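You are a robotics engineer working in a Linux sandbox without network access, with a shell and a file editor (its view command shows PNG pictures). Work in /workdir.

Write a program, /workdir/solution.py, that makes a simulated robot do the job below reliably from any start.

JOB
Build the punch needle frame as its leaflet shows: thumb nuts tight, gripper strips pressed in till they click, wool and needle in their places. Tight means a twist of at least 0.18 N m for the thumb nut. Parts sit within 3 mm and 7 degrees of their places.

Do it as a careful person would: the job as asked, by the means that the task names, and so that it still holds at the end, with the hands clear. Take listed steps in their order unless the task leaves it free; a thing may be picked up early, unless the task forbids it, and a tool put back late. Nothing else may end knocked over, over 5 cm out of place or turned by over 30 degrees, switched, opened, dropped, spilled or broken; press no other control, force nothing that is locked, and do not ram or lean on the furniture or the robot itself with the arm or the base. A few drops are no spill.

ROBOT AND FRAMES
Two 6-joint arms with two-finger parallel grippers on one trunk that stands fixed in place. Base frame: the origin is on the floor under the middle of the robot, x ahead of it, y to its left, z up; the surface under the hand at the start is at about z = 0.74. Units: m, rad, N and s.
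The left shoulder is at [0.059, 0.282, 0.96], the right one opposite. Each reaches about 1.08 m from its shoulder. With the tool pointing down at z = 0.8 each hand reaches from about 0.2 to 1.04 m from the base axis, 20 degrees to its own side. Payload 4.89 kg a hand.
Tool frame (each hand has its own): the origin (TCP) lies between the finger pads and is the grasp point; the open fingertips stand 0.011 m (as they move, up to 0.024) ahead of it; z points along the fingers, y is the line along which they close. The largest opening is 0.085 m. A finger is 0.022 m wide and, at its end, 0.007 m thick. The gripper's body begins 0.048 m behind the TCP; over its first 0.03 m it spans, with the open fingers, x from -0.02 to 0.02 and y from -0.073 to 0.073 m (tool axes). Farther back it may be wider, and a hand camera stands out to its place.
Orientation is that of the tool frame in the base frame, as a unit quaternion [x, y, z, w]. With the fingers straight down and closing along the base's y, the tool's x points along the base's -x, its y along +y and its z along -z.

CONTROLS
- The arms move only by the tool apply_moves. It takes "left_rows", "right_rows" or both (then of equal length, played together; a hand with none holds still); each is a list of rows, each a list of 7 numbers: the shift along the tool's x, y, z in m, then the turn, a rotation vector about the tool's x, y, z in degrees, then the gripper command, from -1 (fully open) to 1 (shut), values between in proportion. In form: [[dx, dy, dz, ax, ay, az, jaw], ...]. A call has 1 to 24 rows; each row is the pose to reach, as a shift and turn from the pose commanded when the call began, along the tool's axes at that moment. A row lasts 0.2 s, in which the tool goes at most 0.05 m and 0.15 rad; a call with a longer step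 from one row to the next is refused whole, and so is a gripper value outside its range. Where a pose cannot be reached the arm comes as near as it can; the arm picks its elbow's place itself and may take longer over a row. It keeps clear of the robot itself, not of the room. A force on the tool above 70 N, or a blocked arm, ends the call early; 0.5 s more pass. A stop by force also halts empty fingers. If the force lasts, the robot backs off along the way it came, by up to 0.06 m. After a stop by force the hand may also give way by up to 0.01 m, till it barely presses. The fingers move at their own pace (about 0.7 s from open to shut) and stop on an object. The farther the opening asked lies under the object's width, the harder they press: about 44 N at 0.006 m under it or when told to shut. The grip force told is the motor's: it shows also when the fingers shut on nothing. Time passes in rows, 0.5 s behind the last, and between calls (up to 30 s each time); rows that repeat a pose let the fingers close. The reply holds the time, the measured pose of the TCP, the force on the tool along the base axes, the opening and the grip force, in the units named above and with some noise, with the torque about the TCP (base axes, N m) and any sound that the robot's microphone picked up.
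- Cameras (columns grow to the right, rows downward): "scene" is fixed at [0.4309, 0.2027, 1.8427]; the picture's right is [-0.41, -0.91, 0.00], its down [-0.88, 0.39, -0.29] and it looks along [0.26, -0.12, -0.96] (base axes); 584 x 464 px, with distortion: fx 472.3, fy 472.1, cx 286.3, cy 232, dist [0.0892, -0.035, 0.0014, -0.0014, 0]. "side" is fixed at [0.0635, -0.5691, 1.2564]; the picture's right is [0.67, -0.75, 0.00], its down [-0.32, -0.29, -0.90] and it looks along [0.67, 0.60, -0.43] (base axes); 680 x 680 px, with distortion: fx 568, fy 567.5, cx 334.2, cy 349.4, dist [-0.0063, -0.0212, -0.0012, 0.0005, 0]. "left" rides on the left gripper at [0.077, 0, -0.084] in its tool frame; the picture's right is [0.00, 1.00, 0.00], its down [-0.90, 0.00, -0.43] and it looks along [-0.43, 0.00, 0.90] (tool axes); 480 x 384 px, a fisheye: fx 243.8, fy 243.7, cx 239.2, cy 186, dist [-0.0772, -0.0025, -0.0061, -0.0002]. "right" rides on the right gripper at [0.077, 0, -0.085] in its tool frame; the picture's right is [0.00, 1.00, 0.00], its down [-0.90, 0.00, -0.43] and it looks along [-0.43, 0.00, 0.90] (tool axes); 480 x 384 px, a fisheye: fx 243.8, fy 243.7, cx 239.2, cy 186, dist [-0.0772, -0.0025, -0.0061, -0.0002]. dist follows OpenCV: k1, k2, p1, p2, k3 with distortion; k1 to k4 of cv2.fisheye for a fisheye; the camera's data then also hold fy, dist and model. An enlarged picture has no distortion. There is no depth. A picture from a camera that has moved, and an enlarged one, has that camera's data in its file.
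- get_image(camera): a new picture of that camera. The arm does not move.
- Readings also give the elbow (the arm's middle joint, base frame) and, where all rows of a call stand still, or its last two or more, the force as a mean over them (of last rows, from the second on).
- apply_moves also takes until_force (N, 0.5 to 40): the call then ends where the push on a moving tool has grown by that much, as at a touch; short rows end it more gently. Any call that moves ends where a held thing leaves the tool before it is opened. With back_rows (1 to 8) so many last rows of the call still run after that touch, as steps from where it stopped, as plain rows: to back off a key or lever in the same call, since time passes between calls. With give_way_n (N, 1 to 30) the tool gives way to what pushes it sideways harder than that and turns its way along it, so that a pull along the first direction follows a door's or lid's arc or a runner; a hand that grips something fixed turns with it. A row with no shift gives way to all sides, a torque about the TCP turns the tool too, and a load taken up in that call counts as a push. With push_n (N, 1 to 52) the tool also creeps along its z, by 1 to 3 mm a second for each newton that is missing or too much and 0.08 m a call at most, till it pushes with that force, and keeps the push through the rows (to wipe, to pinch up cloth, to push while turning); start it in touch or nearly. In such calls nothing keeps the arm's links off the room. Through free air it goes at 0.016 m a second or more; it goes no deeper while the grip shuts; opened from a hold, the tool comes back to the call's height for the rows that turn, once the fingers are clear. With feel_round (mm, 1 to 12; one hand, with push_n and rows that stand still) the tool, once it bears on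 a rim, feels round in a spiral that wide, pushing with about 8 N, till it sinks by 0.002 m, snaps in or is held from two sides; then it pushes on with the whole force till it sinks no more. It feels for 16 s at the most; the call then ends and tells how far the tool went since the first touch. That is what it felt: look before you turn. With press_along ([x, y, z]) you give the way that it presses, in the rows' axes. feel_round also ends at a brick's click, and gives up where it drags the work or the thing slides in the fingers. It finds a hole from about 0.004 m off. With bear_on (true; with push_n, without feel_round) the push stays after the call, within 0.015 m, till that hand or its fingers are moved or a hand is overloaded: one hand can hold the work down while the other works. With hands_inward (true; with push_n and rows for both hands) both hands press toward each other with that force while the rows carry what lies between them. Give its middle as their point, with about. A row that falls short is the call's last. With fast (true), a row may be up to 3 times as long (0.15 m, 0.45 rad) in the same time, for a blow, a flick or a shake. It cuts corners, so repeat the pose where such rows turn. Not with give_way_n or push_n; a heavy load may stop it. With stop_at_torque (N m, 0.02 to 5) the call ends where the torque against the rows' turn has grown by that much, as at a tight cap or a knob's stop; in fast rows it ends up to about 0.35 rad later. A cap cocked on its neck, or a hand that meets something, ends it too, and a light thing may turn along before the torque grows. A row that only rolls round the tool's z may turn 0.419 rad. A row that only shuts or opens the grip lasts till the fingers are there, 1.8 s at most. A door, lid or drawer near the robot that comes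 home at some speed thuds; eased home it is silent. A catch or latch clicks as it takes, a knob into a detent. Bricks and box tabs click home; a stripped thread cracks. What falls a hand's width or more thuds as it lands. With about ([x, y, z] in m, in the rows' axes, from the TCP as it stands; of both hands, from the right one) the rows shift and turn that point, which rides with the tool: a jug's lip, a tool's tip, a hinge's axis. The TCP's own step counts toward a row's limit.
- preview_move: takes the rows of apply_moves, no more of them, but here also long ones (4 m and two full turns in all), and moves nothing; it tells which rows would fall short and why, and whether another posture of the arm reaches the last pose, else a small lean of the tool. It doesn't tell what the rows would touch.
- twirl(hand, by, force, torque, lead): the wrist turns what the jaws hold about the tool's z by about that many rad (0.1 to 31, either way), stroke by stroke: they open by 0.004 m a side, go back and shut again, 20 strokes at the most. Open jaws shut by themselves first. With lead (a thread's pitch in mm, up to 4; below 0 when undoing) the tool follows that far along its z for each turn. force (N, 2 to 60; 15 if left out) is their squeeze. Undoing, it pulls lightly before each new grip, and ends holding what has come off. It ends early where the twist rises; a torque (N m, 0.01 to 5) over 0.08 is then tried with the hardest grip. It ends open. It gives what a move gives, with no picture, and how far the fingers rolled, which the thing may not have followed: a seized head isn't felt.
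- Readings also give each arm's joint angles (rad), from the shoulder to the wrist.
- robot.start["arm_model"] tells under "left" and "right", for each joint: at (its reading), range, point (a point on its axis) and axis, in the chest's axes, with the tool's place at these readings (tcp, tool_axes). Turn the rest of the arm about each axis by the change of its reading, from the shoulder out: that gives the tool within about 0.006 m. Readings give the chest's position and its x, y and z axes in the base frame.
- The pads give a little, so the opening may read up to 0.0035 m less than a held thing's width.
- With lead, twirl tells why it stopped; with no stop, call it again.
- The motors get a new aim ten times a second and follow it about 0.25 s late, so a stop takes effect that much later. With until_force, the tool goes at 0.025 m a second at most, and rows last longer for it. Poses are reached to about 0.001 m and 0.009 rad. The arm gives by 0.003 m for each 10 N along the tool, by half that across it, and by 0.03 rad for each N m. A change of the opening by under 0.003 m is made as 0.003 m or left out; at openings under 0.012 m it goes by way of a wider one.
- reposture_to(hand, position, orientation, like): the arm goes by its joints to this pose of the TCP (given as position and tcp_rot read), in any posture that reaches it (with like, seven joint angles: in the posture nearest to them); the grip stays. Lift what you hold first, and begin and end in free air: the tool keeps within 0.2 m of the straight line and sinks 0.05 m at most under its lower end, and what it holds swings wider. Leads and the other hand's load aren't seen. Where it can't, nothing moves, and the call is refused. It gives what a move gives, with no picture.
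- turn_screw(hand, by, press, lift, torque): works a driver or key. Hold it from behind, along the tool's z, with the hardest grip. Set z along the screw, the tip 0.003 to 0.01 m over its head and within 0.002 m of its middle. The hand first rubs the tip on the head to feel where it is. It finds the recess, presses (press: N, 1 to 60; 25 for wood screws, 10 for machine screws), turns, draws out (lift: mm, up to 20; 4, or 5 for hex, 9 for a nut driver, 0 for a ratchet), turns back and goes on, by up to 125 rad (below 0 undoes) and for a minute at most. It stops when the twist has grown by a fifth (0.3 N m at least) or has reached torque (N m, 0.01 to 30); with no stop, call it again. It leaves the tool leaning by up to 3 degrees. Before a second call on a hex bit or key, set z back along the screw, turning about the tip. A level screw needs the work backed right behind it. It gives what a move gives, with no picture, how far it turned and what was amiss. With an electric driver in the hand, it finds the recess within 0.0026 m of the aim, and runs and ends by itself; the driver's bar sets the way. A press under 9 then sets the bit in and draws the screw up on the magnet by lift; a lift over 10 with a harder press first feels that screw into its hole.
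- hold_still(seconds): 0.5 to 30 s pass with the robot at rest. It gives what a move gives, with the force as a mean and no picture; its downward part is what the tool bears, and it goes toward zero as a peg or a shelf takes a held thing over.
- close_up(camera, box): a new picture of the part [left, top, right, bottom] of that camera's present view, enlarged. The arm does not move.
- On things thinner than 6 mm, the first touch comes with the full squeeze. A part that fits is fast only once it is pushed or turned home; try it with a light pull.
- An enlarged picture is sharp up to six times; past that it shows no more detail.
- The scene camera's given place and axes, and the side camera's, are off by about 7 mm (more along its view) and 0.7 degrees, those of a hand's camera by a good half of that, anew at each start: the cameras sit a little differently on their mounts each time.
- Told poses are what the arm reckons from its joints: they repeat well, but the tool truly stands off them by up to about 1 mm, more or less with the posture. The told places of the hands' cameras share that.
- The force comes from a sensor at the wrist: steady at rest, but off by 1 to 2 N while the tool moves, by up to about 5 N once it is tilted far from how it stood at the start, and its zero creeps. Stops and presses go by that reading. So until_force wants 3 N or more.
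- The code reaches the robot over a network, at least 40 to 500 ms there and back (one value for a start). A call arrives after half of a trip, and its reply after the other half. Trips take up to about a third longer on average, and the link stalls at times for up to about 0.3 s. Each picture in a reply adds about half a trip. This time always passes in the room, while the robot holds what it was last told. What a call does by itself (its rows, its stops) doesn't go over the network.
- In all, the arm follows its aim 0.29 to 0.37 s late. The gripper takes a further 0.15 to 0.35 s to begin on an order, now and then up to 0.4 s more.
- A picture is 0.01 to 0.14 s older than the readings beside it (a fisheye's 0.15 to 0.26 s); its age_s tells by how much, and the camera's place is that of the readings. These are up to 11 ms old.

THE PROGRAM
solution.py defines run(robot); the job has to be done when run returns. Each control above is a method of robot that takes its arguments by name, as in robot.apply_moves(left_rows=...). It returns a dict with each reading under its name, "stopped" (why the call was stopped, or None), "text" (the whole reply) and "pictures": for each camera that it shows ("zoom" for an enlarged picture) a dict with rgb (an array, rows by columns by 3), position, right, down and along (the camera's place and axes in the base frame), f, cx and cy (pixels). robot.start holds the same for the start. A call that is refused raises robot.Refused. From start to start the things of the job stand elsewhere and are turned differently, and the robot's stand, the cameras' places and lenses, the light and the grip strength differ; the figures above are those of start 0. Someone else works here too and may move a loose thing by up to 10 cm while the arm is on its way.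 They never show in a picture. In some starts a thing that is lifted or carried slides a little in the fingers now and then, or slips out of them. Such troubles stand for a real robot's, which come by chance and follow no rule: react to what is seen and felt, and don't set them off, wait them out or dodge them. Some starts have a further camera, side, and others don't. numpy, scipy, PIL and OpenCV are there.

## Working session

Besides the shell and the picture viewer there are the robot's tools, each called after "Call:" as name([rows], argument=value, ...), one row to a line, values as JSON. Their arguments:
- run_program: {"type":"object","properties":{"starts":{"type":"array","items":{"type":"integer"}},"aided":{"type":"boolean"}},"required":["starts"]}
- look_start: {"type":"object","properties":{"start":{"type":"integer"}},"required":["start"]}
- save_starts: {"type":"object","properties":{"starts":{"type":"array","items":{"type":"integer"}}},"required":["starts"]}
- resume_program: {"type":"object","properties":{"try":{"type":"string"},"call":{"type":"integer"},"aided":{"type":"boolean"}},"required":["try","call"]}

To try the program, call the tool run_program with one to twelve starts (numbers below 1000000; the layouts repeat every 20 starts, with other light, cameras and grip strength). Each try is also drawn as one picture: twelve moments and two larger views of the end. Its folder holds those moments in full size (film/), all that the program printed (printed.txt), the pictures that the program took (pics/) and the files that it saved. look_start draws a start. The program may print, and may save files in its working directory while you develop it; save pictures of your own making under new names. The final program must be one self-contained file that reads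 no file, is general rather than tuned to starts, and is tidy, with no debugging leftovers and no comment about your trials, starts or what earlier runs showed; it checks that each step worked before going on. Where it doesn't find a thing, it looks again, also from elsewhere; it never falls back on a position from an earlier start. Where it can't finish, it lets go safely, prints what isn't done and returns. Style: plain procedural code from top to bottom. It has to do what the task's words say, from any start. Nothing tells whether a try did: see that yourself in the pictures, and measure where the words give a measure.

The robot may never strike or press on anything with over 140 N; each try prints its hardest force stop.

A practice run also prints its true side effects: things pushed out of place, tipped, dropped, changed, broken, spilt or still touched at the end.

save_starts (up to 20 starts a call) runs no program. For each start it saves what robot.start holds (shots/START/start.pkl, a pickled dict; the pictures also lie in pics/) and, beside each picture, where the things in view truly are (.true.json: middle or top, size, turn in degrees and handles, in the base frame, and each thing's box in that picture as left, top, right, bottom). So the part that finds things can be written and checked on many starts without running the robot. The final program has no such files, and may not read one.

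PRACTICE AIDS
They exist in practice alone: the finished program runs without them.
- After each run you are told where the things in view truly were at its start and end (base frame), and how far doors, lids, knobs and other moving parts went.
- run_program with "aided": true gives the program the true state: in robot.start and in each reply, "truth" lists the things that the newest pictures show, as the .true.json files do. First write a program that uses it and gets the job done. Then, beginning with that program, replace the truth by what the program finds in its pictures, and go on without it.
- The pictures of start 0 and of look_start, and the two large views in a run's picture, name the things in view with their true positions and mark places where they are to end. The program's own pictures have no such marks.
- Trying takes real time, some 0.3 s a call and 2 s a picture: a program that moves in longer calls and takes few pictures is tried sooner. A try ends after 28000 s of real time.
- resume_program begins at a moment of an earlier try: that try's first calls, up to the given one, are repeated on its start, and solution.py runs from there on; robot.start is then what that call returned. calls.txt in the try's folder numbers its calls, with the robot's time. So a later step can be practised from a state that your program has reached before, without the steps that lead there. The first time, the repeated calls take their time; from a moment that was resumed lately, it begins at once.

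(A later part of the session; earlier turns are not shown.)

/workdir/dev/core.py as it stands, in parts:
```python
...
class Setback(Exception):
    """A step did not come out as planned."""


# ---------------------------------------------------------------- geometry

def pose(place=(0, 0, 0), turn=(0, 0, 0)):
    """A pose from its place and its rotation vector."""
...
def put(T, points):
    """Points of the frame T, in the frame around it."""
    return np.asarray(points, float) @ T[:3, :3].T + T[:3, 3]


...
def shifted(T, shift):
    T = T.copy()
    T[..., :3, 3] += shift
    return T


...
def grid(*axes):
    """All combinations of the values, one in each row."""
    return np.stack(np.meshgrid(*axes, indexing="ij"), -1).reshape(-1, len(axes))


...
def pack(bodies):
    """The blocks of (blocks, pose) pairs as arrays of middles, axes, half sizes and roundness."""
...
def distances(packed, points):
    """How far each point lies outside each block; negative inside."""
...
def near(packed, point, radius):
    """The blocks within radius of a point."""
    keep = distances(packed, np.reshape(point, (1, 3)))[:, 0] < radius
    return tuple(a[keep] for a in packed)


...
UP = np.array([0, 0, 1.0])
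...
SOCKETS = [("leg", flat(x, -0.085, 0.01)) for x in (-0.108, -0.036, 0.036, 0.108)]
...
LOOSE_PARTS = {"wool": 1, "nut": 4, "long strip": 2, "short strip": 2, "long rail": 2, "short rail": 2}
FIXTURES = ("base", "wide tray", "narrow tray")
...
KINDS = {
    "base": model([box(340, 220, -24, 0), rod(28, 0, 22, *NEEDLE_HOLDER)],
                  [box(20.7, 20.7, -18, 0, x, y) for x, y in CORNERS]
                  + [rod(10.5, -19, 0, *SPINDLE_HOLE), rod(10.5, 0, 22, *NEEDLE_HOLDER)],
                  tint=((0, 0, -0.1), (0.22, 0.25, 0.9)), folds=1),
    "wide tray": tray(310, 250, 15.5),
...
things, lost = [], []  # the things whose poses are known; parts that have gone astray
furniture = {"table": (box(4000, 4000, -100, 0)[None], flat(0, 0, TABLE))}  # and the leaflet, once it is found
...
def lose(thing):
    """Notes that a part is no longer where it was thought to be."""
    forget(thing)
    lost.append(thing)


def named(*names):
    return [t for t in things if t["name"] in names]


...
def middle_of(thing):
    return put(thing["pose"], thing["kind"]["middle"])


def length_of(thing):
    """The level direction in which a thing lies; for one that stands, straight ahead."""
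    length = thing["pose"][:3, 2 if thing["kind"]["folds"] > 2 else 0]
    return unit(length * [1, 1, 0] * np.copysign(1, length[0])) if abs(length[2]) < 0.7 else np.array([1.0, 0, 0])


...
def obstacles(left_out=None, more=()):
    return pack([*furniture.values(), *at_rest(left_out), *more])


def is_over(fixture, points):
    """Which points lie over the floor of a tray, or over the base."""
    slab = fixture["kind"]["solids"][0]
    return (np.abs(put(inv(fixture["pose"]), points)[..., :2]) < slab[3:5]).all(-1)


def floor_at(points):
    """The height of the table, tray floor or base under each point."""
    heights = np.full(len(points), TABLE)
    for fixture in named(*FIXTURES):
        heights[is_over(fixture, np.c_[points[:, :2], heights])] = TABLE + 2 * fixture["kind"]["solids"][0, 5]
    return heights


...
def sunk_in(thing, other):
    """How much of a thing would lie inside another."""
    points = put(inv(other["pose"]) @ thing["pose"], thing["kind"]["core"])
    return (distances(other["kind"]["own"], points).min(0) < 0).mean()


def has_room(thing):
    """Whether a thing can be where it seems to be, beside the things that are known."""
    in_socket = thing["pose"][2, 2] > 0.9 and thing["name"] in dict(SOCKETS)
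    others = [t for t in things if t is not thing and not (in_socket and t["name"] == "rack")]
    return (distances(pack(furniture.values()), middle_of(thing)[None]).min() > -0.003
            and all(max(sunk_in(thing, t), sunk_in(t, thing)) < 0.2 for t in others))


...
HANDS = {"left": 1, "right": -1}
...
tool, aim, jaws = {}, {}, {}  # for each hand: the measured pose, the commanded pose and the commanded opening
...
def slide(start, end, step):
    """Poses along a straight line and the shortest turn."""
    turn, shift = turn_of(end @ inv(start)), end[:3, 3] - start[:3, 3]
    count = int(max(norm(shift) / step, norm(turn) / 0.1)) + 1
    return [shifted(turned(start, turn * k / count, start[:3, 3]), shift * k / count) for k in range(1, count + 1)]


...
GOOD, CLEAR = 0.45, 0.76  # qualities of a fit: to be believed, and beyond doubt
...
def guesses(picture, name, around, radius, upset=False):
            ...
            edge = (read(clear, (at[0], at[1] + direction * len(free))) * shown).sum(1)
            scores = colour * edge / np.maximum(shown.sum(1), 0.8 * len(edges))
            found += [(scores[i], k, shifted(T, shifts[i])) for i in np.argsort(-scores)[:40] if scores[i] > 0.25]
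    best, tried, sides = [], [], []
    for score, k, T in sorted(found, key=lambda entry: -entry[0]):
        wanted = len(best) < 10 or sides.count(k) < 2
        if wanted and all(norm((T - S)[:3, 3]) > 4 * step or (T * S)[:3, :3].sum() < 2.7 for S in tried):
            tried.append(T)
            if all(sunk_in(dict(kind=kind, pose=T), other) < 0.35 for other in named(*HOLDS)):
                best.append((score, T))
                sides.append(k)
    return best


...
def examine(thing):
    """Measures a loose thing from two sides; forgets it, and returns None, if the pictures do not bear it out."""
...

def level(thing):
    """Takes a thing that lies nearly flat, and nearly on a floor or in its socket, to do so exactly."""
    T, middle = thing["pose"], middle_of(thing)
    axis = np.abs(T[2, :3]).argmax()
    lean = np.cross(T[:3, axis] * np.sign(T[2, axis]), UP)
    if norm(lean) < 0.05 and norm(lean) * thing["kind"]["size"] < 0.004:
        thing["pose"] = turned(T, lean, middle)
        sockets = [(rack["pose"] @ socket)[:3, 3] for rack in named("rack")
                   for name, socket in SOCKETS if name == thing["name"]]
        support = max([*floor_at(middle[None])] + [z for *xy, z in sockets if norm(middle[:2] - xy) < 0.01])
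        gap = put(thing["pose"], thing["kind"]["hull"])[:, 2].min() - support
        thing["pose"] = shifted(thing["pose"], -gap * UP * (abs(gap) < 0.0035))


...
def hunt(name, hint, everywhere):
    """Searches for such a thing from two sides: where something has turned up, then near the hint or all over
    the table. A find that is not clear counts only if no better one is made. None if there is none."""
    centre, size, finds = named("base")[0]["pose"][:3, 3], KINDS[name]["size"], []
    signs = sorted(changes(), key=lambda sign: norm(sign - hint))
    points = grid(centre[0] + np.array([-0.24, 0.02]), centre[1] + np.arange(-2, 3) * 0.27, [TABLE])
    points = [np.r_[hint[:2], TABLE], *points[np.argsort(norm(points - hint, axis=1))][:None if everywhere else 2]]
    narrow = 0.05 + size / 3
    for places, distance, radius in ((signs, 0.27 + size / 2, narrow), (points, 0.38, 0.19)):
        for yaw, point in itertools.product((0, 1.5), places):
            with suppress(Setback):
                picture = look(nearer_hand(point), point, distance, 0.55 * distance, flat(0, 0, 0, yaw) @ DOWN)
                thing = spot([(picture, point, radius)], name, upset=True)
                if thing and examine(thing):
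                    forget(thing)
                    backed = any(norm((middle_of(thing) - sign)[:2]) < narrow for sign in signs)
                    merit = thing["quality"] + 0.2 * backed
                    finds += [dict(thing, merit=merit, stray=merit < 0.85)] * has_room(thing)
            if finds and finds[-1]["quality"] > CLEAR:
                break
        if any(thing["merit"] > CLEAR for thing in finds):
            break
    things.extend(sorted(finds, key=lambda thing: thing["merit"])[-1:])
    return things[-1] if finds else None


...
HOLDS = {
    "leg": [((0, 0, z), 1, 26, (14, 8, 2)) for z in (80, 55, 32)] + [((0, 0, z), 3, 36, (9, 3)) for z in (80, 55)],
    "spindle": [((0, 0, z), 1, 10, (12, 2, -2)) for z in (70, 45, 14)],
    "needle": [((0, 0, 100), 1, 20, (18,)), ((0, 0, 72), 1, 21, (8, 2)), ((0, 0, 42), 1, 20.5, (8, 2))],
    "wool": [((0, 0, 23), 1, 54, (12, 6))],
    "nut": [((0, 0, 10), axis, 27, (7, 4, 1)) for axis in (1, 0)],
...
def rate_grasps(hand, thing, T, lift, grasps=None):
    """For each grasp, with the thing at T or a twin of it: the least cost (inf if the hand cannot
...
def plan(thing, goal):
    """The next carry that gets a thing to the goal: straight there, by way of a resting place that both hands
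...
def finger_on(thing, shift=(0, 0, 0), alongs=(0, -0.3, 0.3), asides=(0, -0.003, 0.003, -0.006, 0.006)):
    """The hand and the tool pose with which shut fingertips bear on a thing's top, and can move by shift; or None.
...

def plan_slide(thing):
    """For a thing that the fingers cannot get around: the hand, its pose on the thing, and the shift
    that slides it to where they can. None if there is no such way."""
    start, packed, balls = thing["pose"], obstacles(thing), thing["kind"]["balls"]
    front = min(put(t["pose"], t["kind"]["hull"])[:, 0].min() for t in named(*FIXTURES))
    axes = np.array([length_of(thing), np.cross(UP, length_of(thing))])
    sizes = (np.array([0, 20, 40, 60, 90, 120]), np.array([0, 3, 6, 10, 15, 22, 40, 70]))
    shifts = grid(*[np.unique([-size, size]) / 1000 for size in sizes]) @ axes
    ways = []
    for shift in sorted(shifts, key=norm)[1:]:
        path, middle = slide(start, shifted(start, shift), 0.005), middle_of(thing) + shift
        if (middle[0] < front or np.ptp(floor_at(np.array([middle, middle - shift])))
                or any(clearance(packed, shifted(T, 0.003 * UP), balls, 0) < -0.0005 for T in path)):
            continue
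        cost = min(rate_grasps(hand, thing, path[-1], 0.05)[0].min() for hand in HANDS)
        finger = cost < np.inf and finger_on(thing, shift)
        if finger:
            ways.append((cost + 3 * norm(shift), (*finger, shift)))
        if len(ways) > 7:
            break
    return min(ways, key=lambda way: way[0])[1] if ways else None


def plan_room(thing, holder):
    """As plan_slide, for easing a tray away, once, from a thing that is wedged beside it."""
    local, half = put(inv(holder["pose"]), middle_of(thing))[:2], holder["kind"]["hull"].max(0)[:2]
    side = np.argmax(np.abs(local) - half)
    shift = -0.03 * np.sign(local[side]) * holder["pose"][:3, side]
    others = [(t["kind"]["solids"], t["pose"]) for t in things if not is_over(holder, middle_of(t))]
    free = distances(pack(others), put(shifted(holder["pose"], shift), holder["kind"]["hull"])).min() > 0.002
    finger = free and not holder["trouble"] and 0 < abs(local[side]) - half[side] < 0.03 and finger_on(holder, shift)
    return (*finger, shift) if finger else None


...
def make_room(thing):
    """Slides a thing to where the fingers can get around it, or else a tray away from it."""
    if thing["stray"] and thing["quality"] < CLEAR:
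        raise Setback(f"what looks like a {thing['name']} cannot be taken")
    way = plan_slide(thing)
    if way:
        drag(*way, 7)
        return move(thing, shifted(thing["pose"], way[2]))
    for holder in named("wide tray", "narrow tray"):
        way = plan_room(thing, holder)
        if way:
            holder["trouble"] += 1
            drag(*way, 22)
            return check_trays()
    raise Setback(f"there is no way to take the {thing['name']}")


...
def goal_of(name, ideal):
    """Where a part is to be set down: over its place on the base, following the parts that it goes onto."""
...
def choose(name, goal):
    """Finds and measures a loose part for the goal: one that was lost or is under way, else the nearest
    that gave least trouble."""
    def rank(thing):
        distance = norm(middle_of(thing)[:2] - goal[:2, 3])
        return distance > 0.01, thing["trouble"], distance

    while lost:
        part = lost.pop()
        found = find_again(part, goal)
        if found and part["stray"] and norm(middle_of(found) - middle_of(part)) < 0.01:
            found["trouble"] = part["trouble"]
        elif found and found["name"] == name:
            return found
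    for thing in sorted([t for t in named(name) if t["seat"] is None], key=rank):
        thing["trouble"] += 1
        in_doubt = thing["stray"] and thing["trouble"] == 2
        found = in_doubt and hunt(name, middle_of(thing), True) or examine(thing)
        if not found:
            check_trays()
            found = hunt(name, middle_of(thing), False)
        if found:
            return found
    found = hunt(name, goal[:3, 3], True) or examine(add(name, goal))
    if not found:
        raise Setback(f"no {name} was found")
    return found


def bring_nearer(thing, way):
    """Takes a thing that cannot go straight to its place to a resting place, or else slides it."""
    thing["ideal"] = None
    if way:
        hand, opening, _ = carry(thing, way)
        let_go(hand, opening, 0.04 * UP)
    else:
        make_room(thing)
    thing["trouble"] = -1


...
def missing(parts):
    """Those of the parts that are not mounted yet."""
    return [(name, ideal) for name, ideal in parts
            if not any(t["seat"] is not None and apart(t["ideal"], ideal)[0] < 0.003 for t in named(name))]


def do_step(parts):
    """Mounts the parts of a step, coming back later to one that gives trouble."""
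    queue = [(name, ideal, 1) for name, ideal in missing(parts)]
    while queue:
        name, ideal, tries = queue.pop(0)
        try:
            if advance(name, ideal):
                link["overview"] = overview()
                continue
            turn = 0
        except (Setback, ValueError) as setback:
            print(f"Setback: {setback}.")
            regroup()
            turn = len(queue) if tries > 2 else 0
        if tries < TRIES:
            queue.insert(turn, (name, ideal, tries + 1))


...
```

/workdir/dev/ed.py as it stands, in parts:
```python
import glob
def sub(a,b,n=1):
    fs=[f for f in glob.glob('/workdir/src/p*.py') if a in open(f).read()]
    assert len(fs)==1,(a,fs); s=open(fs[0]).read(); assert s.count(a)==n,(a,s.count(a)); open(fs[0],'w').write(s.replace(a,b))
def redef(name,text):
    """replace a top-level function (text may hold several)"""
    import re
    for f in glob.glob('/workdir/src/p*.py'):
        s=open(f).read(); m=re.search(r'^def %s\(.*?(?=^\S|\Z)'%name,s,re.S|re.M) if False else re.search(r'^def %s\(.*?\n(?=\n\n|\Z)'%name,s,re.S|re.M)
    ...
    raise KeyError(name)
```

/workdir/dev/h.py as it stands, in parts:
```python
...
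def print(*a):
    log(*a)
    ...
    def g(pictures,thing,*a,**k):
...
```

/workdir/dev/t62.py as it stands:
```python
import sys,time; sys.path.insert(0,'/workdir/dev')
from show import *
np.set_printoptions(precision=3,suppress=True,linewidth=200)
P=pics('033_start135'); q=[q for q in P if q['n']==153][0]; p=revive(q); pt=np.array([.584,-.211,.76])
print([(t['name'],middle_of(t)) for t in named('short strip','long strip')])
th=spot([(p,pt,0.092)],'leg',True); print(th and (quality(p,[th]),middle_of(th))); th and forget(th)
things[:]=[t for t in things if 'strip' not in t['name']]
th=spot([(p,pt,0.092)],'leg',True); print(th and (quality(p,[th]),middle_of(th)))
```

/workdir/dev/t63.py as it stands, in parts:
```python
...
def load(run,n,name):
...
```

```bash
cd /workdir; cp -r src src_ctx11; cat > /tmp/e1.py <<'EOF'
import sys; sys.path.insert(0,'/workdir/dev')
from ed import *
redef('plan_slide','''
def plan_slide(thing):
    """For a thing that the fingers cannot get around well: the hand, its pose on the thing, and the shift
    that slides it to where they can. None if there is no such way."""
    start, packed = thing["pose"], near(obstacles(thing), middle_of(thing), 0.3)

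    def gaps(T):
        return distances(packed, put(shifted(T, 0.003 * UP), thing["kind"]["hull"])).min(1)

    def grip_cost(T):
        return min(rate_grasps(hand, thing, T, 0.05)[0].min() for hand in HANDS)

    front = min(put(t["pose"], t["kind"]["hull"])[:, 0].min() for t in named(*FIXTURES))
    axes = np.array([length_of(thing), np.cross(UP, length_of(thing))])
    sizes = (np.array([0, 20, 40, 60, 90, 120]), np.array([0, 3, 6, 10, 15, 22, 40, 70]))
    shifts = grid(*[np.unique([-size, size]) / 1000 for size in sizes]) @ axes
    ways, least_gaps, present_cost = [], np.minimum(gaps(start), 0) - 0.0005, grip_cost(start)
    for shift in sorted(shifts, key=norm)[1:]:
        path, middle = slide(start, shifted(start, shift), 0.005), middle_of(thing) + shift
        if (middle[0] < front or np.ptp(floor_at(np.array([middle, middle - shift])))
                or any((gaps(T) < least_gaps).any() for T in path)):
            continue
        cost = grip_cost(path[-1])
        finger = cost < present_cost - 0.2 and finger_on(thing, shift)
        if finger:
            ways.append((cost + 3 * norm(shift), (*finger, shift)))
        if len(ways) > 7:
            break
    return min(ways, key=lambda way: way[0])[1] if ways else None
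''')
sub('''    others = [(t["kind"]["solids"], t["pose"]) for t in things if not is_over(holder, middle_of(t))]
''','''    others = [furniture["leaflet"]] + [(t["kind"]["solids"], t["pose"]) for t in named(*FIXTURES) if t is not holder]
''')
redef('has_room','''
def may_be_pushed_aside(other, name):
    """Whether a known thing is a loose part that cannot be mistaken for one of that name, by its colour."""
    unlike = norm((other["kind"]["tint"] - KINDS[name]["tint"])[0, :2]) > 0.4
    return unlike and other["name"] in LOOSE_PARTS and other["seat"] is None


def overlap(thing, other):
    return max(sunk_in(thing, other), sunk_in(other, thing)) >= 0.2


def has_room(thing):
    """Whether a thing can be where it seems to be, beside the things that are known."""
    in_socket = thing["pose"][2, 2] > 0.9 and thing["name"] in dict(SOCKETS)
    others = [t for t in things if t is not thing and not (in_socket and t["name"] == "rack")]
    return (distances(pack(furniture.values()), middle_of(thing)[None]).min() > -0.003
            and all(may_be_pushed_aside(t, thing["name"]) or not overlap(thing, t) for t in others))
''')
sub('''            if all(sunk_in(dict(kind=kind, pose=T), other) < 0.35 for other in named(*HOLDS)):
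''','''            if all(may_be_pushed_aside(t, name) or sunk_in(dict(kind=kind, pose=T), t) < 0.35 for t in named(*HOLDS)):
''')
sub('''    things.extend(sorted(finds, key=lambda thing: thing["merit"])[-1:])
    return things[-1] if finds else None
''','''    if not finds:
        return None
    found = max(finds, key=lambda thing: thing["merit"])
    things.append(found)
    for other in named(*LOOSE_PARTS):
        if other is not found and overlap(found, other) and not examine(other):
            lost.append(other)
    return found
''')
sub('''    if thing["stray"] and thing["quality"] < CLEAR:
''','''    if thing["stray"] and thing["quality"] < CLEAR and thing["trouble"] < 2:
''')
sub('''    thing["trouble"] = -1
''','''    thing.update(trouble=-1, stray=False)
''')
sub('''    """A step did not come out as planned."""
''','''    """A step did not come out as planned."""


class NotFound(Setback):
    """A search of the whole table was in vain."""
''')
sub('''raise Setback(f"no {name} was found")''','''raise NotFound(f"no {name} was found")''')
sub('''            turn = len(queue) if tries > 2 else 0
''','''            tries += 2 * isinstance(setback, NotFound)
            turn = len(queue) if tries > 2 else 0
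''')
EOF
python3 /tmp/e1.py; cat src/p*.py > dev/core.py; awk 'length>120{print FILENAME": "FNR}' src/*.py; cd dev; (python3 t62.py; python3 t63.py 033_start144 288 leg) > /tmp/o1.txt 2>&1 & cd /workdir/dev; (python3 t63.py 033_start144 194 leg; python3 t63.py 033_start136 1218 needle; python3 t63.py 033_start136 1241 "long strip") > /tmp/o2.txt 2>&1; wait; cat /tmp/o1.txt /tmp/o2.txt
```

```text
[('long strip', array([ 0.547, -0.164,  0.753])), ('long strip', array([ 0.514, -0.115,  0.752])), ('short strip', array([ 0.547, -0.205,  0.752])), ('short strip', array([ 0.547, -0.245,  0.752]))]
(np.float64(0.8659908279012136), array([ 0.575, -0.21 ,  0.759]))
(np.float64(0.8459479147331318), array([ 0.575, -0.21 ,  0.759]))
033_start144 288 leg 0.86 [565.09 -81.57 753.  ] [-1. -0. -0.]
  picks {'left': (0, inf), 'right': (0, inf)}
  plan None 3s
  slide None 15s
  room narrow tray [-29.99   0.71   0.  ]
  picks {'left': (0, inf), 'right': (0, inf)}
  plan None 1s
  slide ('right', array([565.09, -81.57, 790.03]), array([ 0., -0., -1.]), array([-14.99,   0.61,   0.  ])) 32s
  picks {'left': (64, 0.04), 'right': (64, 0.05)}
  plan ('right', '', 'cost 2.24 lean 0 open 38', array([21.69,  0.  , 80.  ]), array([604.33,  16.12, 776.87])) 5s
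033_start144 194 leg 0.80 [835.46 -63.33 753.  ] [-1. -0. -0.]
  picks {'left': (0, inf), 'right': (0, inf)}
  plan None 2s
  slide None 5s
033_start136 1217 needle 0.53 [672.49  30.76 750.5 ] [-1.  0. -0.]
  picks {'left': (0, inf), 'right': (0, inf)}
  plan None 3s
  slide None 3s
033_start136 1240 long strip 0.80 [579.18   1.82 741.56] [-0.03 -1.   -0.  ]
  picks {'left': (0, inf), 'right': (0, inf)}
  plan None 3s
  slide None 163s
```

```bash
cd /workdir/dev; cat t64.py; cat show.py | head -60
```

```text
from t63 import *
def slide_why(thing):
    start, packed, balls = thing["pose"], obstacles(thing), thing["kind"]["balls"]
    front = min(put(t["pose"], t["kind"]["hull"])[:, 0].min() for t in named(*FIXTURES))
    axes = np.array([length_of(thing), np.cross(UP, length_of(thing))])
    print('own clearance %.4f'%clearance(packed, shifted(start, 0.003 * UP), balls, 0.01),[(t['name'],round(clearance(pack([(t['kind']['solids'],t['pose'])]),shifted(start,0.003*UP),balls,0.05),4)) for t in things if t is not thing and clearance(pack([(t['kind']['solids'],t['pose'])]),start,balls,0.05)<0.02], clearance(pack([furniture['leaflet']]),start,balls,0.05))
    for a in(-120,-90,-60,-40,-20,0,20,40,60,90,120):
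      for b in (0,-3,3,-6,6,-10,10):
        shift=np.array([a,b])/1000@axes
        path, middle = slide(start, shifted(start, shift), 0.005), middle_of(thing) + shift
        c=min(clearance(packed, shifted(T, 0.003 * UP), balls, 0) for T in path)
        if c<-0.0005: continue
        cost = min(rate_grasps(hand, thing, path[-1], 0.05)[0].min() for hand in HANDS)
        print(a,b,'floor',np.ptp(floor_at(np.array([middle, middle - shift]))),'cost %.2f'%cost,'finger',cost<np.inf and finger_on(thing, shift) is not None)
def room_why(thing):
  for holder in named("wide tray", "narrow tray"):
    local, half = put(inv(holder["pose"]), middle_of(thing))[:2], holder["kind"]["hull"].max(0)[:2]
    side = np.argmax(np.abs(local) - half)
    shift = -0.03 * np.sign(local[side]) * holder["pose"][:3, side]
    others = [(t["kind"]["solids"], t["pose"]) for t in things if not is_over(holder, middle_of(t))]
    free = distances(pack(others), put(shifted(holder["pose"], shift), holder["kind"]["hull"])).min()
    print(holder['name'],holder['trouble'],'free %.4f'%free,'gap %.4f'%(abs(local[side]) - half[side]),finger_on(holder, shift) is not None)
if __name__=='__main__':
  for a in (('033_start144',288,'leg'),('033_start144',194,'leg'),('033_start136',1218,'needle'),('033_start136',1241,'long strip')):
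    th=load(*a); slide_why(th); room_why(th)
#!/usr/bin/env python3
"""show.py run n1 n2 ... : pictures of these calls with the best (green) and first (magenta) fits; -r raw; -a all things"""
import sys,glob,pickle; sys.path.insert(0,'/workdir/dev')
from core import *
import core
def pics(run): return [q for f in sorted(glob.glob(glob.glob('/workdir/runs/%s*'%run)[0]+'/pics*.pkl')) for q in pickle.load(open(f,'rb'))]
def revive(q):
    p=dict(q); p['rgb']=cv2.imdecode(q['jpg'],1); p['free']=cv2.imdecode(q['free'],0); p['maps']={}; p['smooth']=cv2.GaussianBlur(p['rgb'].astype(np.float32),(0,0),0.7)
    mount[p['hand']]=q['mount']; things[:]=[dict(t,kind=KINDS[t['name']]) for t in q['things']]; tool[p['hand']]=q['tool']
    furniture.update(q.get('furniture',{}))
    if 'wood' in q: wood.update(q['wood'])
    return p
def over(im,p,name,T,col,s):
    S=inv(eye_of(p))@T; e=outline(KINDS[name],inv(S)[:3,3]); at=pixels(p,put(S,e[:,:3]))
    for x,y in at:
        if abs(x)<2000 and abs(y)<2000: cv2.circle(im,(int((x+.5)*s),int((y+.5)*s)),1,col,-1)
def sheet(ims,cols,f='/tmp/s.png'):
    h=max(i.shape[0] for i in ims); w=max(i.shape[1] for i in ims); ims=[cv2.copyMakeBorder(i,0,h-i.shape[0],0,w-i.shape[1],0) for i in ims]
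    while len(ims)%cols: ims.append(0*ims[0])
    cv2.imwrite(f,np.vstack([np.hstack(ims[i:i+cols]) for i in range(0,len(ims),cols)])[:,:,::-1])
if __name__=='__main__':
    P=pics(sys.argv[1]); ims=[]; ns=[int(a) for a in sys.argv[2:] if a.isdigit()]; s=1 if len(ns)>2 else 1.4
    for n in ns:
        q=min(P,key=lambda q:abs(q['n']-n)); p=revive(q); im=cv2.resize(p['rgb'],None,fx=s,fy=s)
        if '-a' in sys.argv:
            for t in things: over(im,p,t['name'],t['pose'],(0,255,255),s)
        if '-r' not in sys.argv:
            for name in {f[0] for f in q['fits']}-({'base'} if '-b' not in sys.argv else set()):
                F=[f for f in q['fits'] if f[0]==name]; over(im,p,name,max(F,key=lambda f:f[2])[1],(0,255,0),s)
        cv2.putText(im,'%d %s %s'%(q['n'],q['by'],' '.join('%.2f'%f[2] for f in q['fits'][:3])),(4,16),0,0.5,(255,255,0),1); ims.append(im)
    sheet(ims,min(3,len(ims)) if len(ims)!=4 else 2)
def ck(run,i):
    S=pickle.load(open(glob.glob('/workdir/runs/%s*/ck%02d.pkl'%(run,i))[0],'rb')); things[:]=[dict(t,kind=KINDS[t['name']]) for t in S['things']]
    for d,k in((mount,'mount'),(wood,'wood'),(aim,'aim'),(jaws,'jaws'),(readings,'readings')): d.update(S[k])
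    tool.update(aim); furniture.update(S.get('furniture',{})); return S
```

```bash
cd /workdir/dev; python3 show.py 033_start144 194 -a; cp /tmp/s.png /tmp/s1.png; python3 show.py 033_start136 1217 1240 -a; cp /tmp/s.png /tmp/s2.png
```

```text
(no output)
```

View /tmp/s1.png

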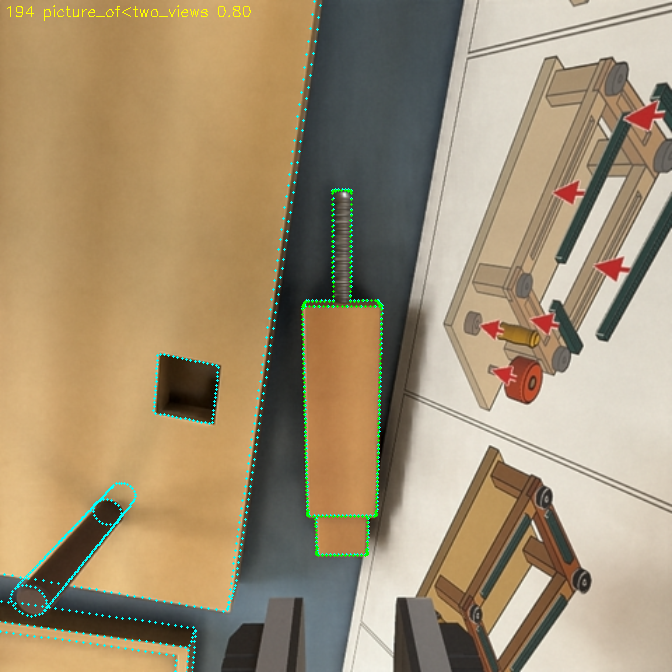

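View /tmp/s2.png

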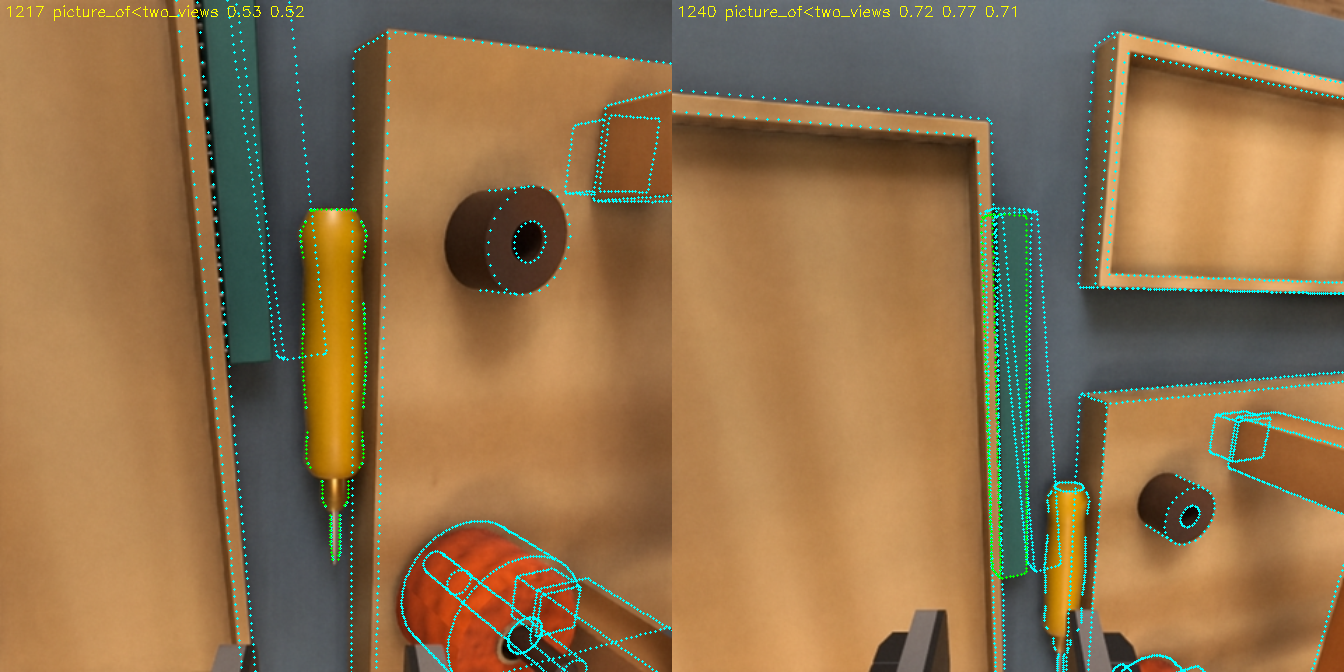

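```bash
cd /workdir; cat > /tmp/e2.py <<'EOF'
import sys; sys.path.insert(0,'/workdir/dev')
from ed import *
sub('''    if not finds:
        return None
    found = max(finds, key=lambda thing: thing["merit"])
    things.append(found)
    for other in named(*LOOSE_PARTS):
        if other is not found and overlap(found, other) and not examine(other):
            lost.append(other)
    return found
''','''    if not finds:
        return None
    found = max(finds, key=lambda thing: thing["merit"])
    things.append(found)
    examine_around(found)
    return found
''')
sub('''def level(thing):''','''def examine_around(thing):
    """Measures anew the loose parts that a thing which has gone astray may have pushed."""
    hull = put(thing["pose"], thing["kind"]["hull"])
    for other in named(*LOOSE_PARTS):
        gap = distances(other["kind"]["own"], put(inv(other["pose"]), hull)).min()
        if other is not thing and other["seat"] is None and gap < 0.01 and not (examine(other) and has_room(other)):
            lose(other)


def level(thing):''')
sub('''def overlap(thing, other):
    return max(sunk_in(thing, other), sunk_in(other, thing)) >= 0.2


''','')
sub('''            and all(may_be_pushed_aside(t, thing["name"]) or not overlap(thing, t) for t in others))''',
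'''            and all(max(sunk_in(thing, t), sunk_in(t, thing)) < 0.2 for t in others
                    if not may_be_pushed_aside(t, thing["name"])))''')
EOF
python3 /tmp/e2.py; cat src/p*.py > dev/core.py; awk 'length>120{print FILENAME": "FNR}' src/*.py; cd dev; cat > t67.py <<'EOF'
from t63 import *
th=load('033_start144',194,'leg')
start, packed = th["pose"], near(obstacles(th), middle_of(th), 0.3)
def gaps(T): return distances(packed, put(shifted(T, 0.003 * UP), th["kind"]["hull"])).min(1)
print(gaps(start)*1e3)
B=named('base')[0]['pose']; print('leaflet',(inv(B)@furniture['leaflet'][1])[:3,3]*1e3, 'leg', put(inv(B),middle_of(th))*1e3, (inv(B)@start)[:3,2])
axes = np.array([length_of(th), np.cross(UP, length_of(th))]); print(axes)
sizes = (np.array([0, 20, 40, 60, 90, 120]), np.array([0, 3, 6, 10, 15, 22, 40, 70]))
S = grid(*[np.unique([-size, size]) / 1000 for size in sizes]); least=np.minimum(gaps(start), 0) - 0.0005
for s in S:
    shift=s@axes; path=slide(start, shifted(start, shift), 0.005)
    if any((gaps(T) < least).any() for T in path): continue
    print(s*1e3,[ (h,rate_grasps(h, th, path[-1], 0.05)[0].min()) for h in HANDS], finger_on(th,shift) is not None)
EOF
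python3 t67.py
```

```text
033_start144 194 leg 0.80 [835.46 -63.33 753.  ] [-1. -0. -0.]
[  3.    -5.59  10.28 179.86  82.21  75.16  78.46 270.32 282.49 265.32 234.8  234.69 177.71 217.82 235.23 234.78 232.93 231.99 228.78 228.08 229.5  234.25 285.9  198.76 176.23 225.43  71.19 152.63
 149.21 180.23]
leaflet [ 64.72 149.93 -23.76] leg [ 74.15 138.74 -11.02] [-0.98 -0.2  -0.  ]
[[ 0.17 -0.99  0.  ]
 [ 0.99  0.17 -0.  ]]
[-120.   15.] [('left', np.float64(inf)), ('right', np.float64(inf))] True
[-90.  10.] [('left', np.float64(inf)), ('right', np.float64(inf))] True
[-60.   3.] [('left', np.float64(inf)), ('right', np.float64(inf))] True
[-60.   6.] [('left', np.float64(inf)), ('right', np.float64(inf))] True
[-40.   0.] [('left', np.float64(inf)), ('right', np.float64(inf))] True
[-40.   3.] [('left', np.float64(inf)), ('right', np.float64(inf))] True
[-40.   6.] [('left', np.float64(inf)), ('right', np.float64(inf))] True
[-20.  -6.] [('left', np.float64(inf)), ('right', np.float64(inf))] True
[-20.  -3.] [('left', np.float64(inf)), ('right', np.float64(inf))] True
[-20.   0.] [('left', np.float64(inf)), ('right', np.float64(inf))] True
[-20.   3.] [('left', np.float64(inf)), ('right', np.float64(inf))] True
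[  0. -10.] [('left', np.float64(inf)), ('right', np.float64(inf))] True
[ 0. -6.] [('left', np.float64(inf)), ('right', np.float64(inf))] True
[ 0. -3.] [('left', np.float64(inf)), ('right', np.float64(inf))] True
[0. 0.] [('left', np.float64(inf)), ('right', np.float64(inf))] True
[ 20. -15.] [('left', np.float64(inf)), ('right', np.float64(inf))] True
[ 20. -10.] [('left', np.float64(inf)), ('right', np.float64(inf))] True
[20. -6.] [('left', np.float64(inf)), ('right', np.float64(inf))] True
[20. -3.] [('left', np.float64(inf)), ('right', np.float64(inf))] True
[ 40. -15.] [('left', np.float64(inf)), ('right', np.float64(inf))] True
[ 40. -10.] [('left', np.float64(inf)), ('right', np.float64(inf))] True
[40. -6.] [('left', np.float64(inf)), ('right', np.float64(inf))] True
[ 60. -22.] [('left', np.float64(inf)), ('right', np.float64(inf))] True
[ 60. -15.] [('left', np.float64(inf)), ('right', np.float64(inf))] True
[ 60. -10.] [('left', np.float64(inf)), ('right', np.float64(inf))] True
[ 90. -22.] [('left', np.float64(inf)), ('right', np.float64(inf))] True
[ 90. -15.] [('left', np.float64(inf)), ('right', np.float64(inf))] True
[120. -22.] [('left', np.float64(inf)), ('right', np.float64(inf))] True
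```

```bash
cd /workdir; cat > /tmp/e3.py <<'EOF'
import sys; sys.path.insert(0,'/workdir/dev')
from ed import *
redef('plan_slide','''
def slides(thing):
    """Ways to slide a thing, each as its first shift and its whole shift: straight ones, the short ones first,
    then those that lead along a side of the base and round the corner."""
    axes = np.array([length_of(thing), np.cross(UP, length_of(thing))])
    sizes = (np.array([0, 20, 40, 60, 90, 120]), np.array([0, 3, 6, 10, 15, 22, 40, 70]))
    for shift in sorted(grid(*[np.unique([-size, size]) / 1000 for size in sizes]) @ axes, key=norm)[1:]:
        yield shift, shift
    sides = named("base")[0]["pose"][:3, :2].T
    for far, aside in grid((0.1, -0.1, 0.15, -0.15, 0.2, -0.2), (0.025, -0.025)):
        for along, across in (sides, sides[::-1]):
            yield far * along, far * along + aside * across


def plan_slide(thing):
    """For a thing that the fingers cannot get around well: the hand, its pose on the thing, and the shift
    that slides it toward where they can. None if there is no such way."""
    start, packed = thing["pose"], near(obstacles(thing), middle_of(thing), 0.4)

    def gaps(T):
        return distances(packed, put(shifted(T, 0.003 * UP), thing["kind"]["hull"])).min(1)

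    def grip_cost(T):
        return min(rate_grasps(hand, thing, T, 0.05)[0].min() for hand in HANDS)

    front = min(put(t["pose"], t["kind"]["hull"])[:, 0].min() for t in named(*FIXTURES))
    ways, least_gaps, present_cost = [], np.minimum(gaps(start), 0) - 0.0005, grip_cost(start)
    for first, whole in slides(thing):
        corner, end, middle = shifted(start, first), shifted(start, whole), middle_of(thing) + whole
        if (middle[0] < front or np.ptp(floor_at(np.array([middle, middle - whole])))
                or any((gaps(T) < least_gaps).any() for T in slide(start, corner, 0.005) + slide(corner, end, 0.005))):
            continue
        cost = grip_cost(end)
        finger = cost < present_cost - 0.2 and finger_on(thing, first)
        if finger:
            ways.append((cost + 3 * norm(whole), (*finger, first)))
        if len(ways) > 7:
            break
    return min(ways, key=lambda way: way[0])[1] if ways else None
''')
EOF
python3 /tmp/e3.py; cat src/p*.py > dev/core.py; awk 'length>120{print FILENAME": "FNR}' src/*.py; cd dev; python3 t63.py 033_start144 194 leg 4
```

```text
033_start144 194 leg 0.80 [835.46 -63.33 753.  ] [-1. -0. -0.]
  picks {'left': (0, inf), 'right': (0, inf)}
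  plan None 2s
  slide None 6s
```

```bash
cd /workdir/dev; cat > t68.py <<'EOF'
from t63 import *
th=load('033_start144',194,'leg')
start, packed = th["pose"], near(obstacles(th), middle_of(th), 0.4)
def gaps(T): return distances(packed, put(shifted(T, 0.003 * UP), th["kind"]["hull"])).min(1)
B=named('base')[0]['pose']; least=np.minimum(gaps(start), 0) - 0.0005
print([(t['name'],put(inv(B),middle_of(t))*1e3) for t in named(*FIXTURES)])
for first,whole in list(slides(th))[-24:]:
    corner, end = shifted(start, first), shifted(start, whole)
    G=np.array([gaps(T)-least for T in slide(start, corner, 0.005) + slide(corner, end, 0.005)])
    print(B[:3,:3].T@whole*1e3, G.min()*1e3, np.unravel_index(G.argmin(),G.shape), G.min()>0 and [ (h,rate_grasps(h, th, end, 0.05)[0].min()) for h in HANDS], G.min()>0 and finger_on(th,first) is not None)
EOF
python3 t68.py
```

```text
033_start144 194 leg 0.80 [835.46 -63.33 753.  ] [-1. -0. -0.]
[('base', array([ 0.,  0., -1.])), ('wide tray', array([326.57, -56.25, -16.25])), ('narrow tray', array([  -3.43, -185.37,  -17.04])), ('wide tray', array([-330.92,  -51.05,  -16.31]))]
[100.  25.   0.] -13.041189876151702 (np.int64(26), np.int64(1)) False False
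[ 25. 100.   0.] -68.21968858597782 (np.int64(20), np.int64(1)) False False
[100. -25.   0.] -11.146226083351038 (np.int64(26), np.int64(2)) False False
[-25. 100.  -0.] -68.83064299800813 (np.int64(26), np.int64(1)) False False
[-100.   25.   -0.] -21.295538028517814 (np.int64(26), np.int64(1)) False False
[  25. -100.    0.] -11.154040555437286 (np.int64(19), np.int64(2)) False False
[-100.  -25.   -0.] -11.14723356299234 (np.int64(26), np.int64(2)) False False
[ -25. -100.   -0.] -11.154040555437286 (np.int64(19), np.int64(2)) False False
[150.  25.   0.] -10.645549721074786 (np.int64(36), np.int64(1)) False False
[ 25. 150.   0.] -82.63565315673478 (np.int64(33), np.int64(1)) False False
[150. -25.  -0.] -6.699581815685946 (np.int64(36), np.int64(2)) False False
[-25. 150.  -0.] -82.61575116756643 (np.int64(31), np.int64(1)) False False
[-150.   25.    0.] -22.721498854185104 (np.int64(36), np.int64(1)) False False
[  25. -150.    0.] -11.154040555437264 (np.int64(34), np.int64(2)) False False
[-150.  -25.   -0.] -11.147233562992302 (np.int64(36), np.int64(2)) False False
[ -25. -150.   -0.] -11.154040555437257 (np.int64(22), np.int64(2)) False False
[200.  25.   0.] -4.177387073533184 (np.int64(46), np.int64(1)) False False
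[ 25. 200.   0.] -82.61542210882628 (np.int64(28), np.int64(1)) False False
[200. -25.  -0.] -0.7271286688904338 (np.int64(46), np.int64(6)) False False
[-25. 200.  -0.] -82.61542210882628 (np.int64(28), np.int64(1)) False False
[-200.   25.    0.] -25.117139009261933 (np.int64(46), np.int64(1)) False False
[  25. -200.    0.] -11.154040555437245 (np.int64(19), np.int64(2)) False False
[-200.  -25.   -0.] -11.147233562992373 (np.int64(46), np.int64(2)) False False
[ -25. -200.   -0.] -11.154040555437245 (np.int64(19), np.int64(2)) False False
```

```bash
cd /workdir; cat > /tmp/e4.py <<'EOF'
import sys; sys.path.insert(0,'/workdir/dev')
from ed import *
sub("(0.025, -0.025)):\n        for along","(0.014, -0.014, 0.02, -0.02, 0.03, -0.03)):\n        for along")
EOF
python3 /tmp/e4.py; cat src/p*.py > dev/core.py; awk 'length>120{print FILENAME": "FNR}' src/*.py; cd dev; python3 t63.py 033_start144 194 leg 4
```

```text
033_start144 194 leg 0.80 [835.46 -63.33 753.  ] [-1. -0. -0.]
  picks {'left': (0, inf), 'right': (0, inf)}
  plan None 1s
  slide ('right', array([835.46, -63.33, 790.03]), array([ 0.,  0., -1.]), array([  -3.75, -149.95,   -0.01])) 11s
  picks {'left': (0, inf), 'right': (0, inf)}
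  plan None 1s
  slide ('right', array([ 831.72, -213.28,  790.02]), array([ 0.,  0., -1.]), array([-18.22, -23.5 ,   0.  ])) 14s
  picks {'left': (0, inf), 'right': (18, 0.25)}
  plan ('right', '', 'cost 2.57 lean 0 open 38', array([21.69,  0.  , 32.  ]), array([604.22,  16.62, 777.03])) 5s
  picks {'left': (122, 0.01), 'right': (112, 0.01)}
  plan ('right', '', 'cost 1.58 lean 30 open 38', array([18.78,  0.  , 90.85]), array([781.52, -70.84, 746.02])) 2s
```

```bash
cd /workdir/dev; cat ../src_ctx10/p*.py > core10.py; ls ../runs | tail -30; cat > t69.py <<'EOF'
import sys,glob,pickle,time,importlib
import numpy as np
np.set_printoptions(precision=0,suppress=True,linewidth=200)
import core as N, core10 as O
def setup(M,S):
    M.things[:]=[dict(t,kind=M.KINDS[t['name']]) for t in S['things']]
    for d,k in((M.mount,'mount'),(M.aim,'aim'),(M.jaws,'jaws'),(M.readings,'readings')): d.update(S[k])
    M.tool.update(M.aim); M.furniture.update(S.get('furniture',{}))
    todo=[p for St in M.STEPS for p in M.missing(St)]
    if not todo: return None
    name,ideal=todo[0]; g=M.goal_of(name,ideal)
    L=[t for t in M.named(name) if t['seat'] is None]
    if not L: return None
    th=min(L,key=lambda t:np.linalg.norm(M.middle_of(t)[:2]-g[:2,3])); t=time.time(); w=M.plan(th,g)
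    if not w: return name,None,time.time()-t
    passes=len(w['holds'])-1 if 'holds' in w else int(w['second'] is not None)
    return name,(w['hand'],passes,w['goal'] is g,round(float(w['cost']),2)),time.time()-t
for run in sys.argv[1:]:
  for f in sorted(glob.glob('/workdir/runs/%s*/ck[01]*.pkl'%run)):
    S=pickle.load(open(f,'rb')); a=setup(O,S); b=setup(N,S)
    if a: print(run,f[-6:-4],a[0],a[1],'%.0fs'%a[2],'SAME' if a[1]==b[1] else b[1],'%.0fs'%b[2],flush=True)
EOF
(python3 t69.py 033_start133 033_start139 033_start141 > /tmp/o1.txt 2>&1 &  python3 t69.py 033_start140 033_start143 033_start134 > /tmp/o2.txt 2>&1; wait); cat /tmp/o1.txt /tmp/o2.txt | grep -v SAME; cat /tmp/o1.txt /tmp/o2.txt | grep -c SAME;  cat /tmp/o1.txt /tmp/o2.txt | grep -E "1, |False" | head -20
```

```text
028_start122
028_start123
029_start108
029_start114
029_start121
029_start124
029_start125
029_start126
029_start127
029_start128
029_start129
029_start130
029_start131
029_start132
030_start132
031_start132
032_start132
032_start134
033_start133
033_start135
033_start136
033_start137
033_start138
033_start139
033_start140
033_start141
033_start142
033_start143
033_start144
033_start154
58
033_start133 01 leg ('right', 0, False, 0.7) 9s SAME 5s
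033_start139 01 leg ('right', 0, False, 0.7) 9s SAME 5s
033_start139 14 long strip ('left', 1, True, 1.74) 11s SAME 6s
033_start139 15 short strip ('right', 1, True, 1.69) 5s SAME 7s
033_start139 16 short strip ('right', 1, True, 1.69) 7s SAME 7s
033_start140 01 leg ('right', 0, False, 0.75) 7s SAME 3s
033_start140 15 short strip ('right', 1, True, 1.69) 9s SAME 9s
033_start140 16 short strip ('right', 1, True, 1.7) 9s SAME 7s
```

```bash
cd /workdir; cat lg.sh; W=150 ./lg.sh 033_start142 470 560 | tail -50; echo; W=150 ./lg.sh 033_start144 270 300 | tail -30
```

```text
#!/bin/bash
# lg.sh run from to [grep -v pattern]
awk -v a=$2 -v b=$3 '{n=substr($1,2)+0; if(n>=a&&n<=b) print}' runs/$1*/log.txt | grep -vE "${4:-^$}" | sed -E 's/ +/ /g; s/STOP:stopped in row [0-9]+ \((left|right) hand\): the force on the tool changed.*/TOUCH/; s/apply_moves //' | cut -c1-${W:-200}
[475] closed w 30.0 g 29 [-0.1, -0.3, 0.2]
[476] . left {'until_force': 8} p [684.6 549.1 822.5] F [0.5, 0.1, -0.9] M [0.0, 0.05, 0.0] w 30.0 g 30 
[477] fit check_grip short rail 0.80 d [0.3 1.2 0.1] [ 0 0 -1] at [684.6 550.4 796.1] 
[477] fit check_grip short rail 0.80 d [0.3 1.2 0.1] [ 0 0 -1] at [684.6 550.4 796.1] 
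[477] INJECT short rail travel 5
[478] . left {} p [692.9 528.6 921.6] F [0.5, 0.1, 0.3] M [-0.03, 0.07, -0.02] w 46.4 g 0 heard: thud
[479] ! the short rail has slipped out
[479] Setback: the short rail has slipped out.
[481] fit check_base base 0.90 d [0.2 0.5 0.2] [0 0 1] at [749.7 208.7 764.2] 
[484] fit relocate wide tray 1.00 d [-0. -0. 0.2] [0 0 0] at [ 682.9 -109.6 740.8] 
[487] fit relocate narrow tray 1.00 d [ 0. 0. -0.] [0 0 0] at [544.7 211.4 739.9] 
[489] fit relocate wide tray 1.00 d [0. 0. 0.2] [0 0 0] at [689.8 576.9 740.8] 
[489] == 8 short rail
[489] hunt short rail [692.5 530. 905.5] False
[491] signs []
[497] fit examine short rail 0.84 d [0.3 0.1 0.9] [0 0 0] at [688.2 562.7 761.7] 
[497] hunted short rail ('0.84 0.84', array([690.6, 572.4, 761. ]), array([ 0., 100., -0.])) 68s
[497] plan short rail left relay cost 0.03 lean 0 open 32 grasp [ 0. 14. 10.] 20s
[500] fit take_hold short rail 0.96 d [-0. 0.2 -0.1] [0 0 0] at [688.2 562.9 760.9] 
[503] trim [ 0.3 -0.8 0.3] [-0.5 -4. -0.6] -> [ 0.1 -0.7 0.3] [-0.5 -4. -0.6]
[504] . left {'until_force': 5.0} p [690.9 572.1 775.1] F [0.4, -0.7, 0.3] M [0.08, 0.04, 0.0] w 32.4 g 0 
[505] closed w 20.0 g 29 [0.5, -0.5, 0.2]
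[506] . left {'until_force': 8} p [690.6 571.8 824.6] F [0.5, 0.0, -0.7] M [-0.01, 0.06, -0.02] w 20.0 g 28 
[507] fit check_grip short rail 0.73 d [-0.2 1. 0. ] [0 0 4] at [688.7 563. 810.6] 
[507] fit check_grip short rail 0.73 d [-0.2 1. 0. ] [0 0 4] at [688.7 563. 810.6] 
[507] fit check_grip short rail 0.82 d [0.2 0.6 0.2] [ 0 1 -4] at [688.6 563.6 810.4] 
[511] trim [0.3 0.2 0.5] [ 1.7 -1.1 -1.7] -> [ 0.3 0.1 -0.6] [ 1.5 -3. -1.7]
[512] . left {'until_force': 5.0} p [676.1 507.8 774.8] F [0.4, -0.8, 0.7] M [0.1, 0.05, 0.02] w 20.0 g 29 TOUCH
[513] fit check_grip short rail 0.72 d [-0.2 -0.1 -0. ] [ 0 0 -1] at [674.6 499.4 760.6] 
[513] fit check_grip short rail 0.78 d [-0.6 0. 0.6] [ 0 -19 -1] at [675.2 499.3 760. ] 
[513] lower short rail -0.1 -> -0.1
[515] == 8 short rail
[519] fit examine short rail 0.77 d [-0.5 -0.1 1.1] [0 0 0] at [674.1 499.3 761.6] 
[523] trim [ 0.2 -0.8 0.3] [-0. -0. -0.1] -> [0.2 0.6 0.1] [-0. -0. -0.1]
[524] . left {'until_force': 4} p [675.5 509.1 800.3] F [0.6, -0.6, 1.6] M [0.02, 0.06, 0.01] w 0.0 g 27 TOUCH
[525] . left {'push_n': 7} p [676. 508.1 800.3] F [0.3, 2.7, 7.3] M [0.13, 0.08, -0.01] w 0.0 g 27 
[527] == 8 short rail
[531] fit examine short rail 0.88 d [ 0.5 0.2 -0.1] [0 0 1] at [674. 496.6 760.9] 
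[535] trim [-0.5 0.2 0.2] [-2.4 -3.8 5. ] -> [ 0.5 -0.4 0.2] [-2.2 -1.8 -5. ]
[536] . left {'until_force': 4} p [676.3 505.7 800.4] F [0.3, -0.8, 1.4] M [0.09, -0.02, 0.01] w 0.0 g 27 TOUCH
[537] . left {'push_n': 7} p [676.4 504.7 800.4] F [-0.3, 2.8, 7.3] M [0.13, 0.1, -0.01] w 0.0 g 27 
[539] == 8 short rail
[543] fit examine short rail 0.88 d [ 0.1 0.8 -0.6] [0 0 0] at [673.5 494.4 760.4] 
[547] trim [ 0.9 0.4 -0. ] [0.4 4. 2.7] -> [-0.6 0.3 -0. ] [0.4 4. 2.7]
[548] . left {'until_force': 4} p [674.6 504.2 800.4] F [0.5, -0.2, 0.6] M [0.04, 0.0, 0.0] w 0.0 g 27 TOUCH
[549] . left {'push_n': 7} p [674.9 502.4 800.3] F [1.1, 2.5, 6.6] M [0.08, -0.06, 0.0] w 0.0 g 27 
[551] == 8 short rail
[555] fit examine short rail 0.79 d [0.5 0.7 1. ] [ 0 0 -1] at [673.4 492.1 762. ] 
[559] trim [ 0.4 -0.1 -0.6] [-3.8 2.4 -0.5] -> [ 0.3 -0.3 0.3] [-3.8 2.4 -0.5]
[560] . left {'until_force': 4} p [674.9 501.9 789.7] F [-0.1, 0.0, 0.2] M [-0.01, -0.03, 0.01] w 0.0 g 27 

[272] fit examine leg 0.83 d [-0.9 -0.4 0.6] [ 0 0 -4] at [ 562.5 -144.7 753.7] 
[272] hunted leg ('0.83 1.03', array([565.1, -81.8, 753. ]), array([-100., 0., -0.])) 53s
[272] ! there is no way to take the leg
[272] Setback: there is no way to take the leg.
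[275] fit check_base base 0.92 d [ 0.1 -0.2 -0.1] [0 0 0] at [698.7 13.9 763.9] 
[278] fit relocate wide tray 1.00 d [ 0. -0. 0.2] [0 0 0] at [ 634.7 -310.6 740.7] 
[280] fit relocate narrow tray 0.99 d [ 0. -0. -0.1] [0 0 0] at [512.7 22.9 739.7] 
[283] fit relocate wide tray 1.00 d [-0. 0. 0.] [0 0 0] at [655.7 346.5 740.1] 
[283] == 3 leg
[288] fit examine leg 0.86 d [-0.1 0.2 0.5] [0 0 1] at [ 562.5 -144.5 753.5] 
[288] ! there is no way to take the leg
[288] Setback: there is no way to take the leg.
[291] fit check_base base 0.92 d [ 0.2 0. -0. ] [0 0 0] at [699. 13.9 764. ] 
[294] fit relocate wide tray 1.00 d [ 0. -0. 0.2] [0 0 0] at [ 634.6 -310.3 740.8] 
[296] fit relocate narrow tray 0.99 d [ 0. -0. -0.1] [0 0 0] at [512.9 22.3 739.7] 
[299] fit relocate wide tray 1.00 d [-0. -0. 0.] [0 0 0] at [655.8 346.4 740. ] 
[299] == 3 leg
```

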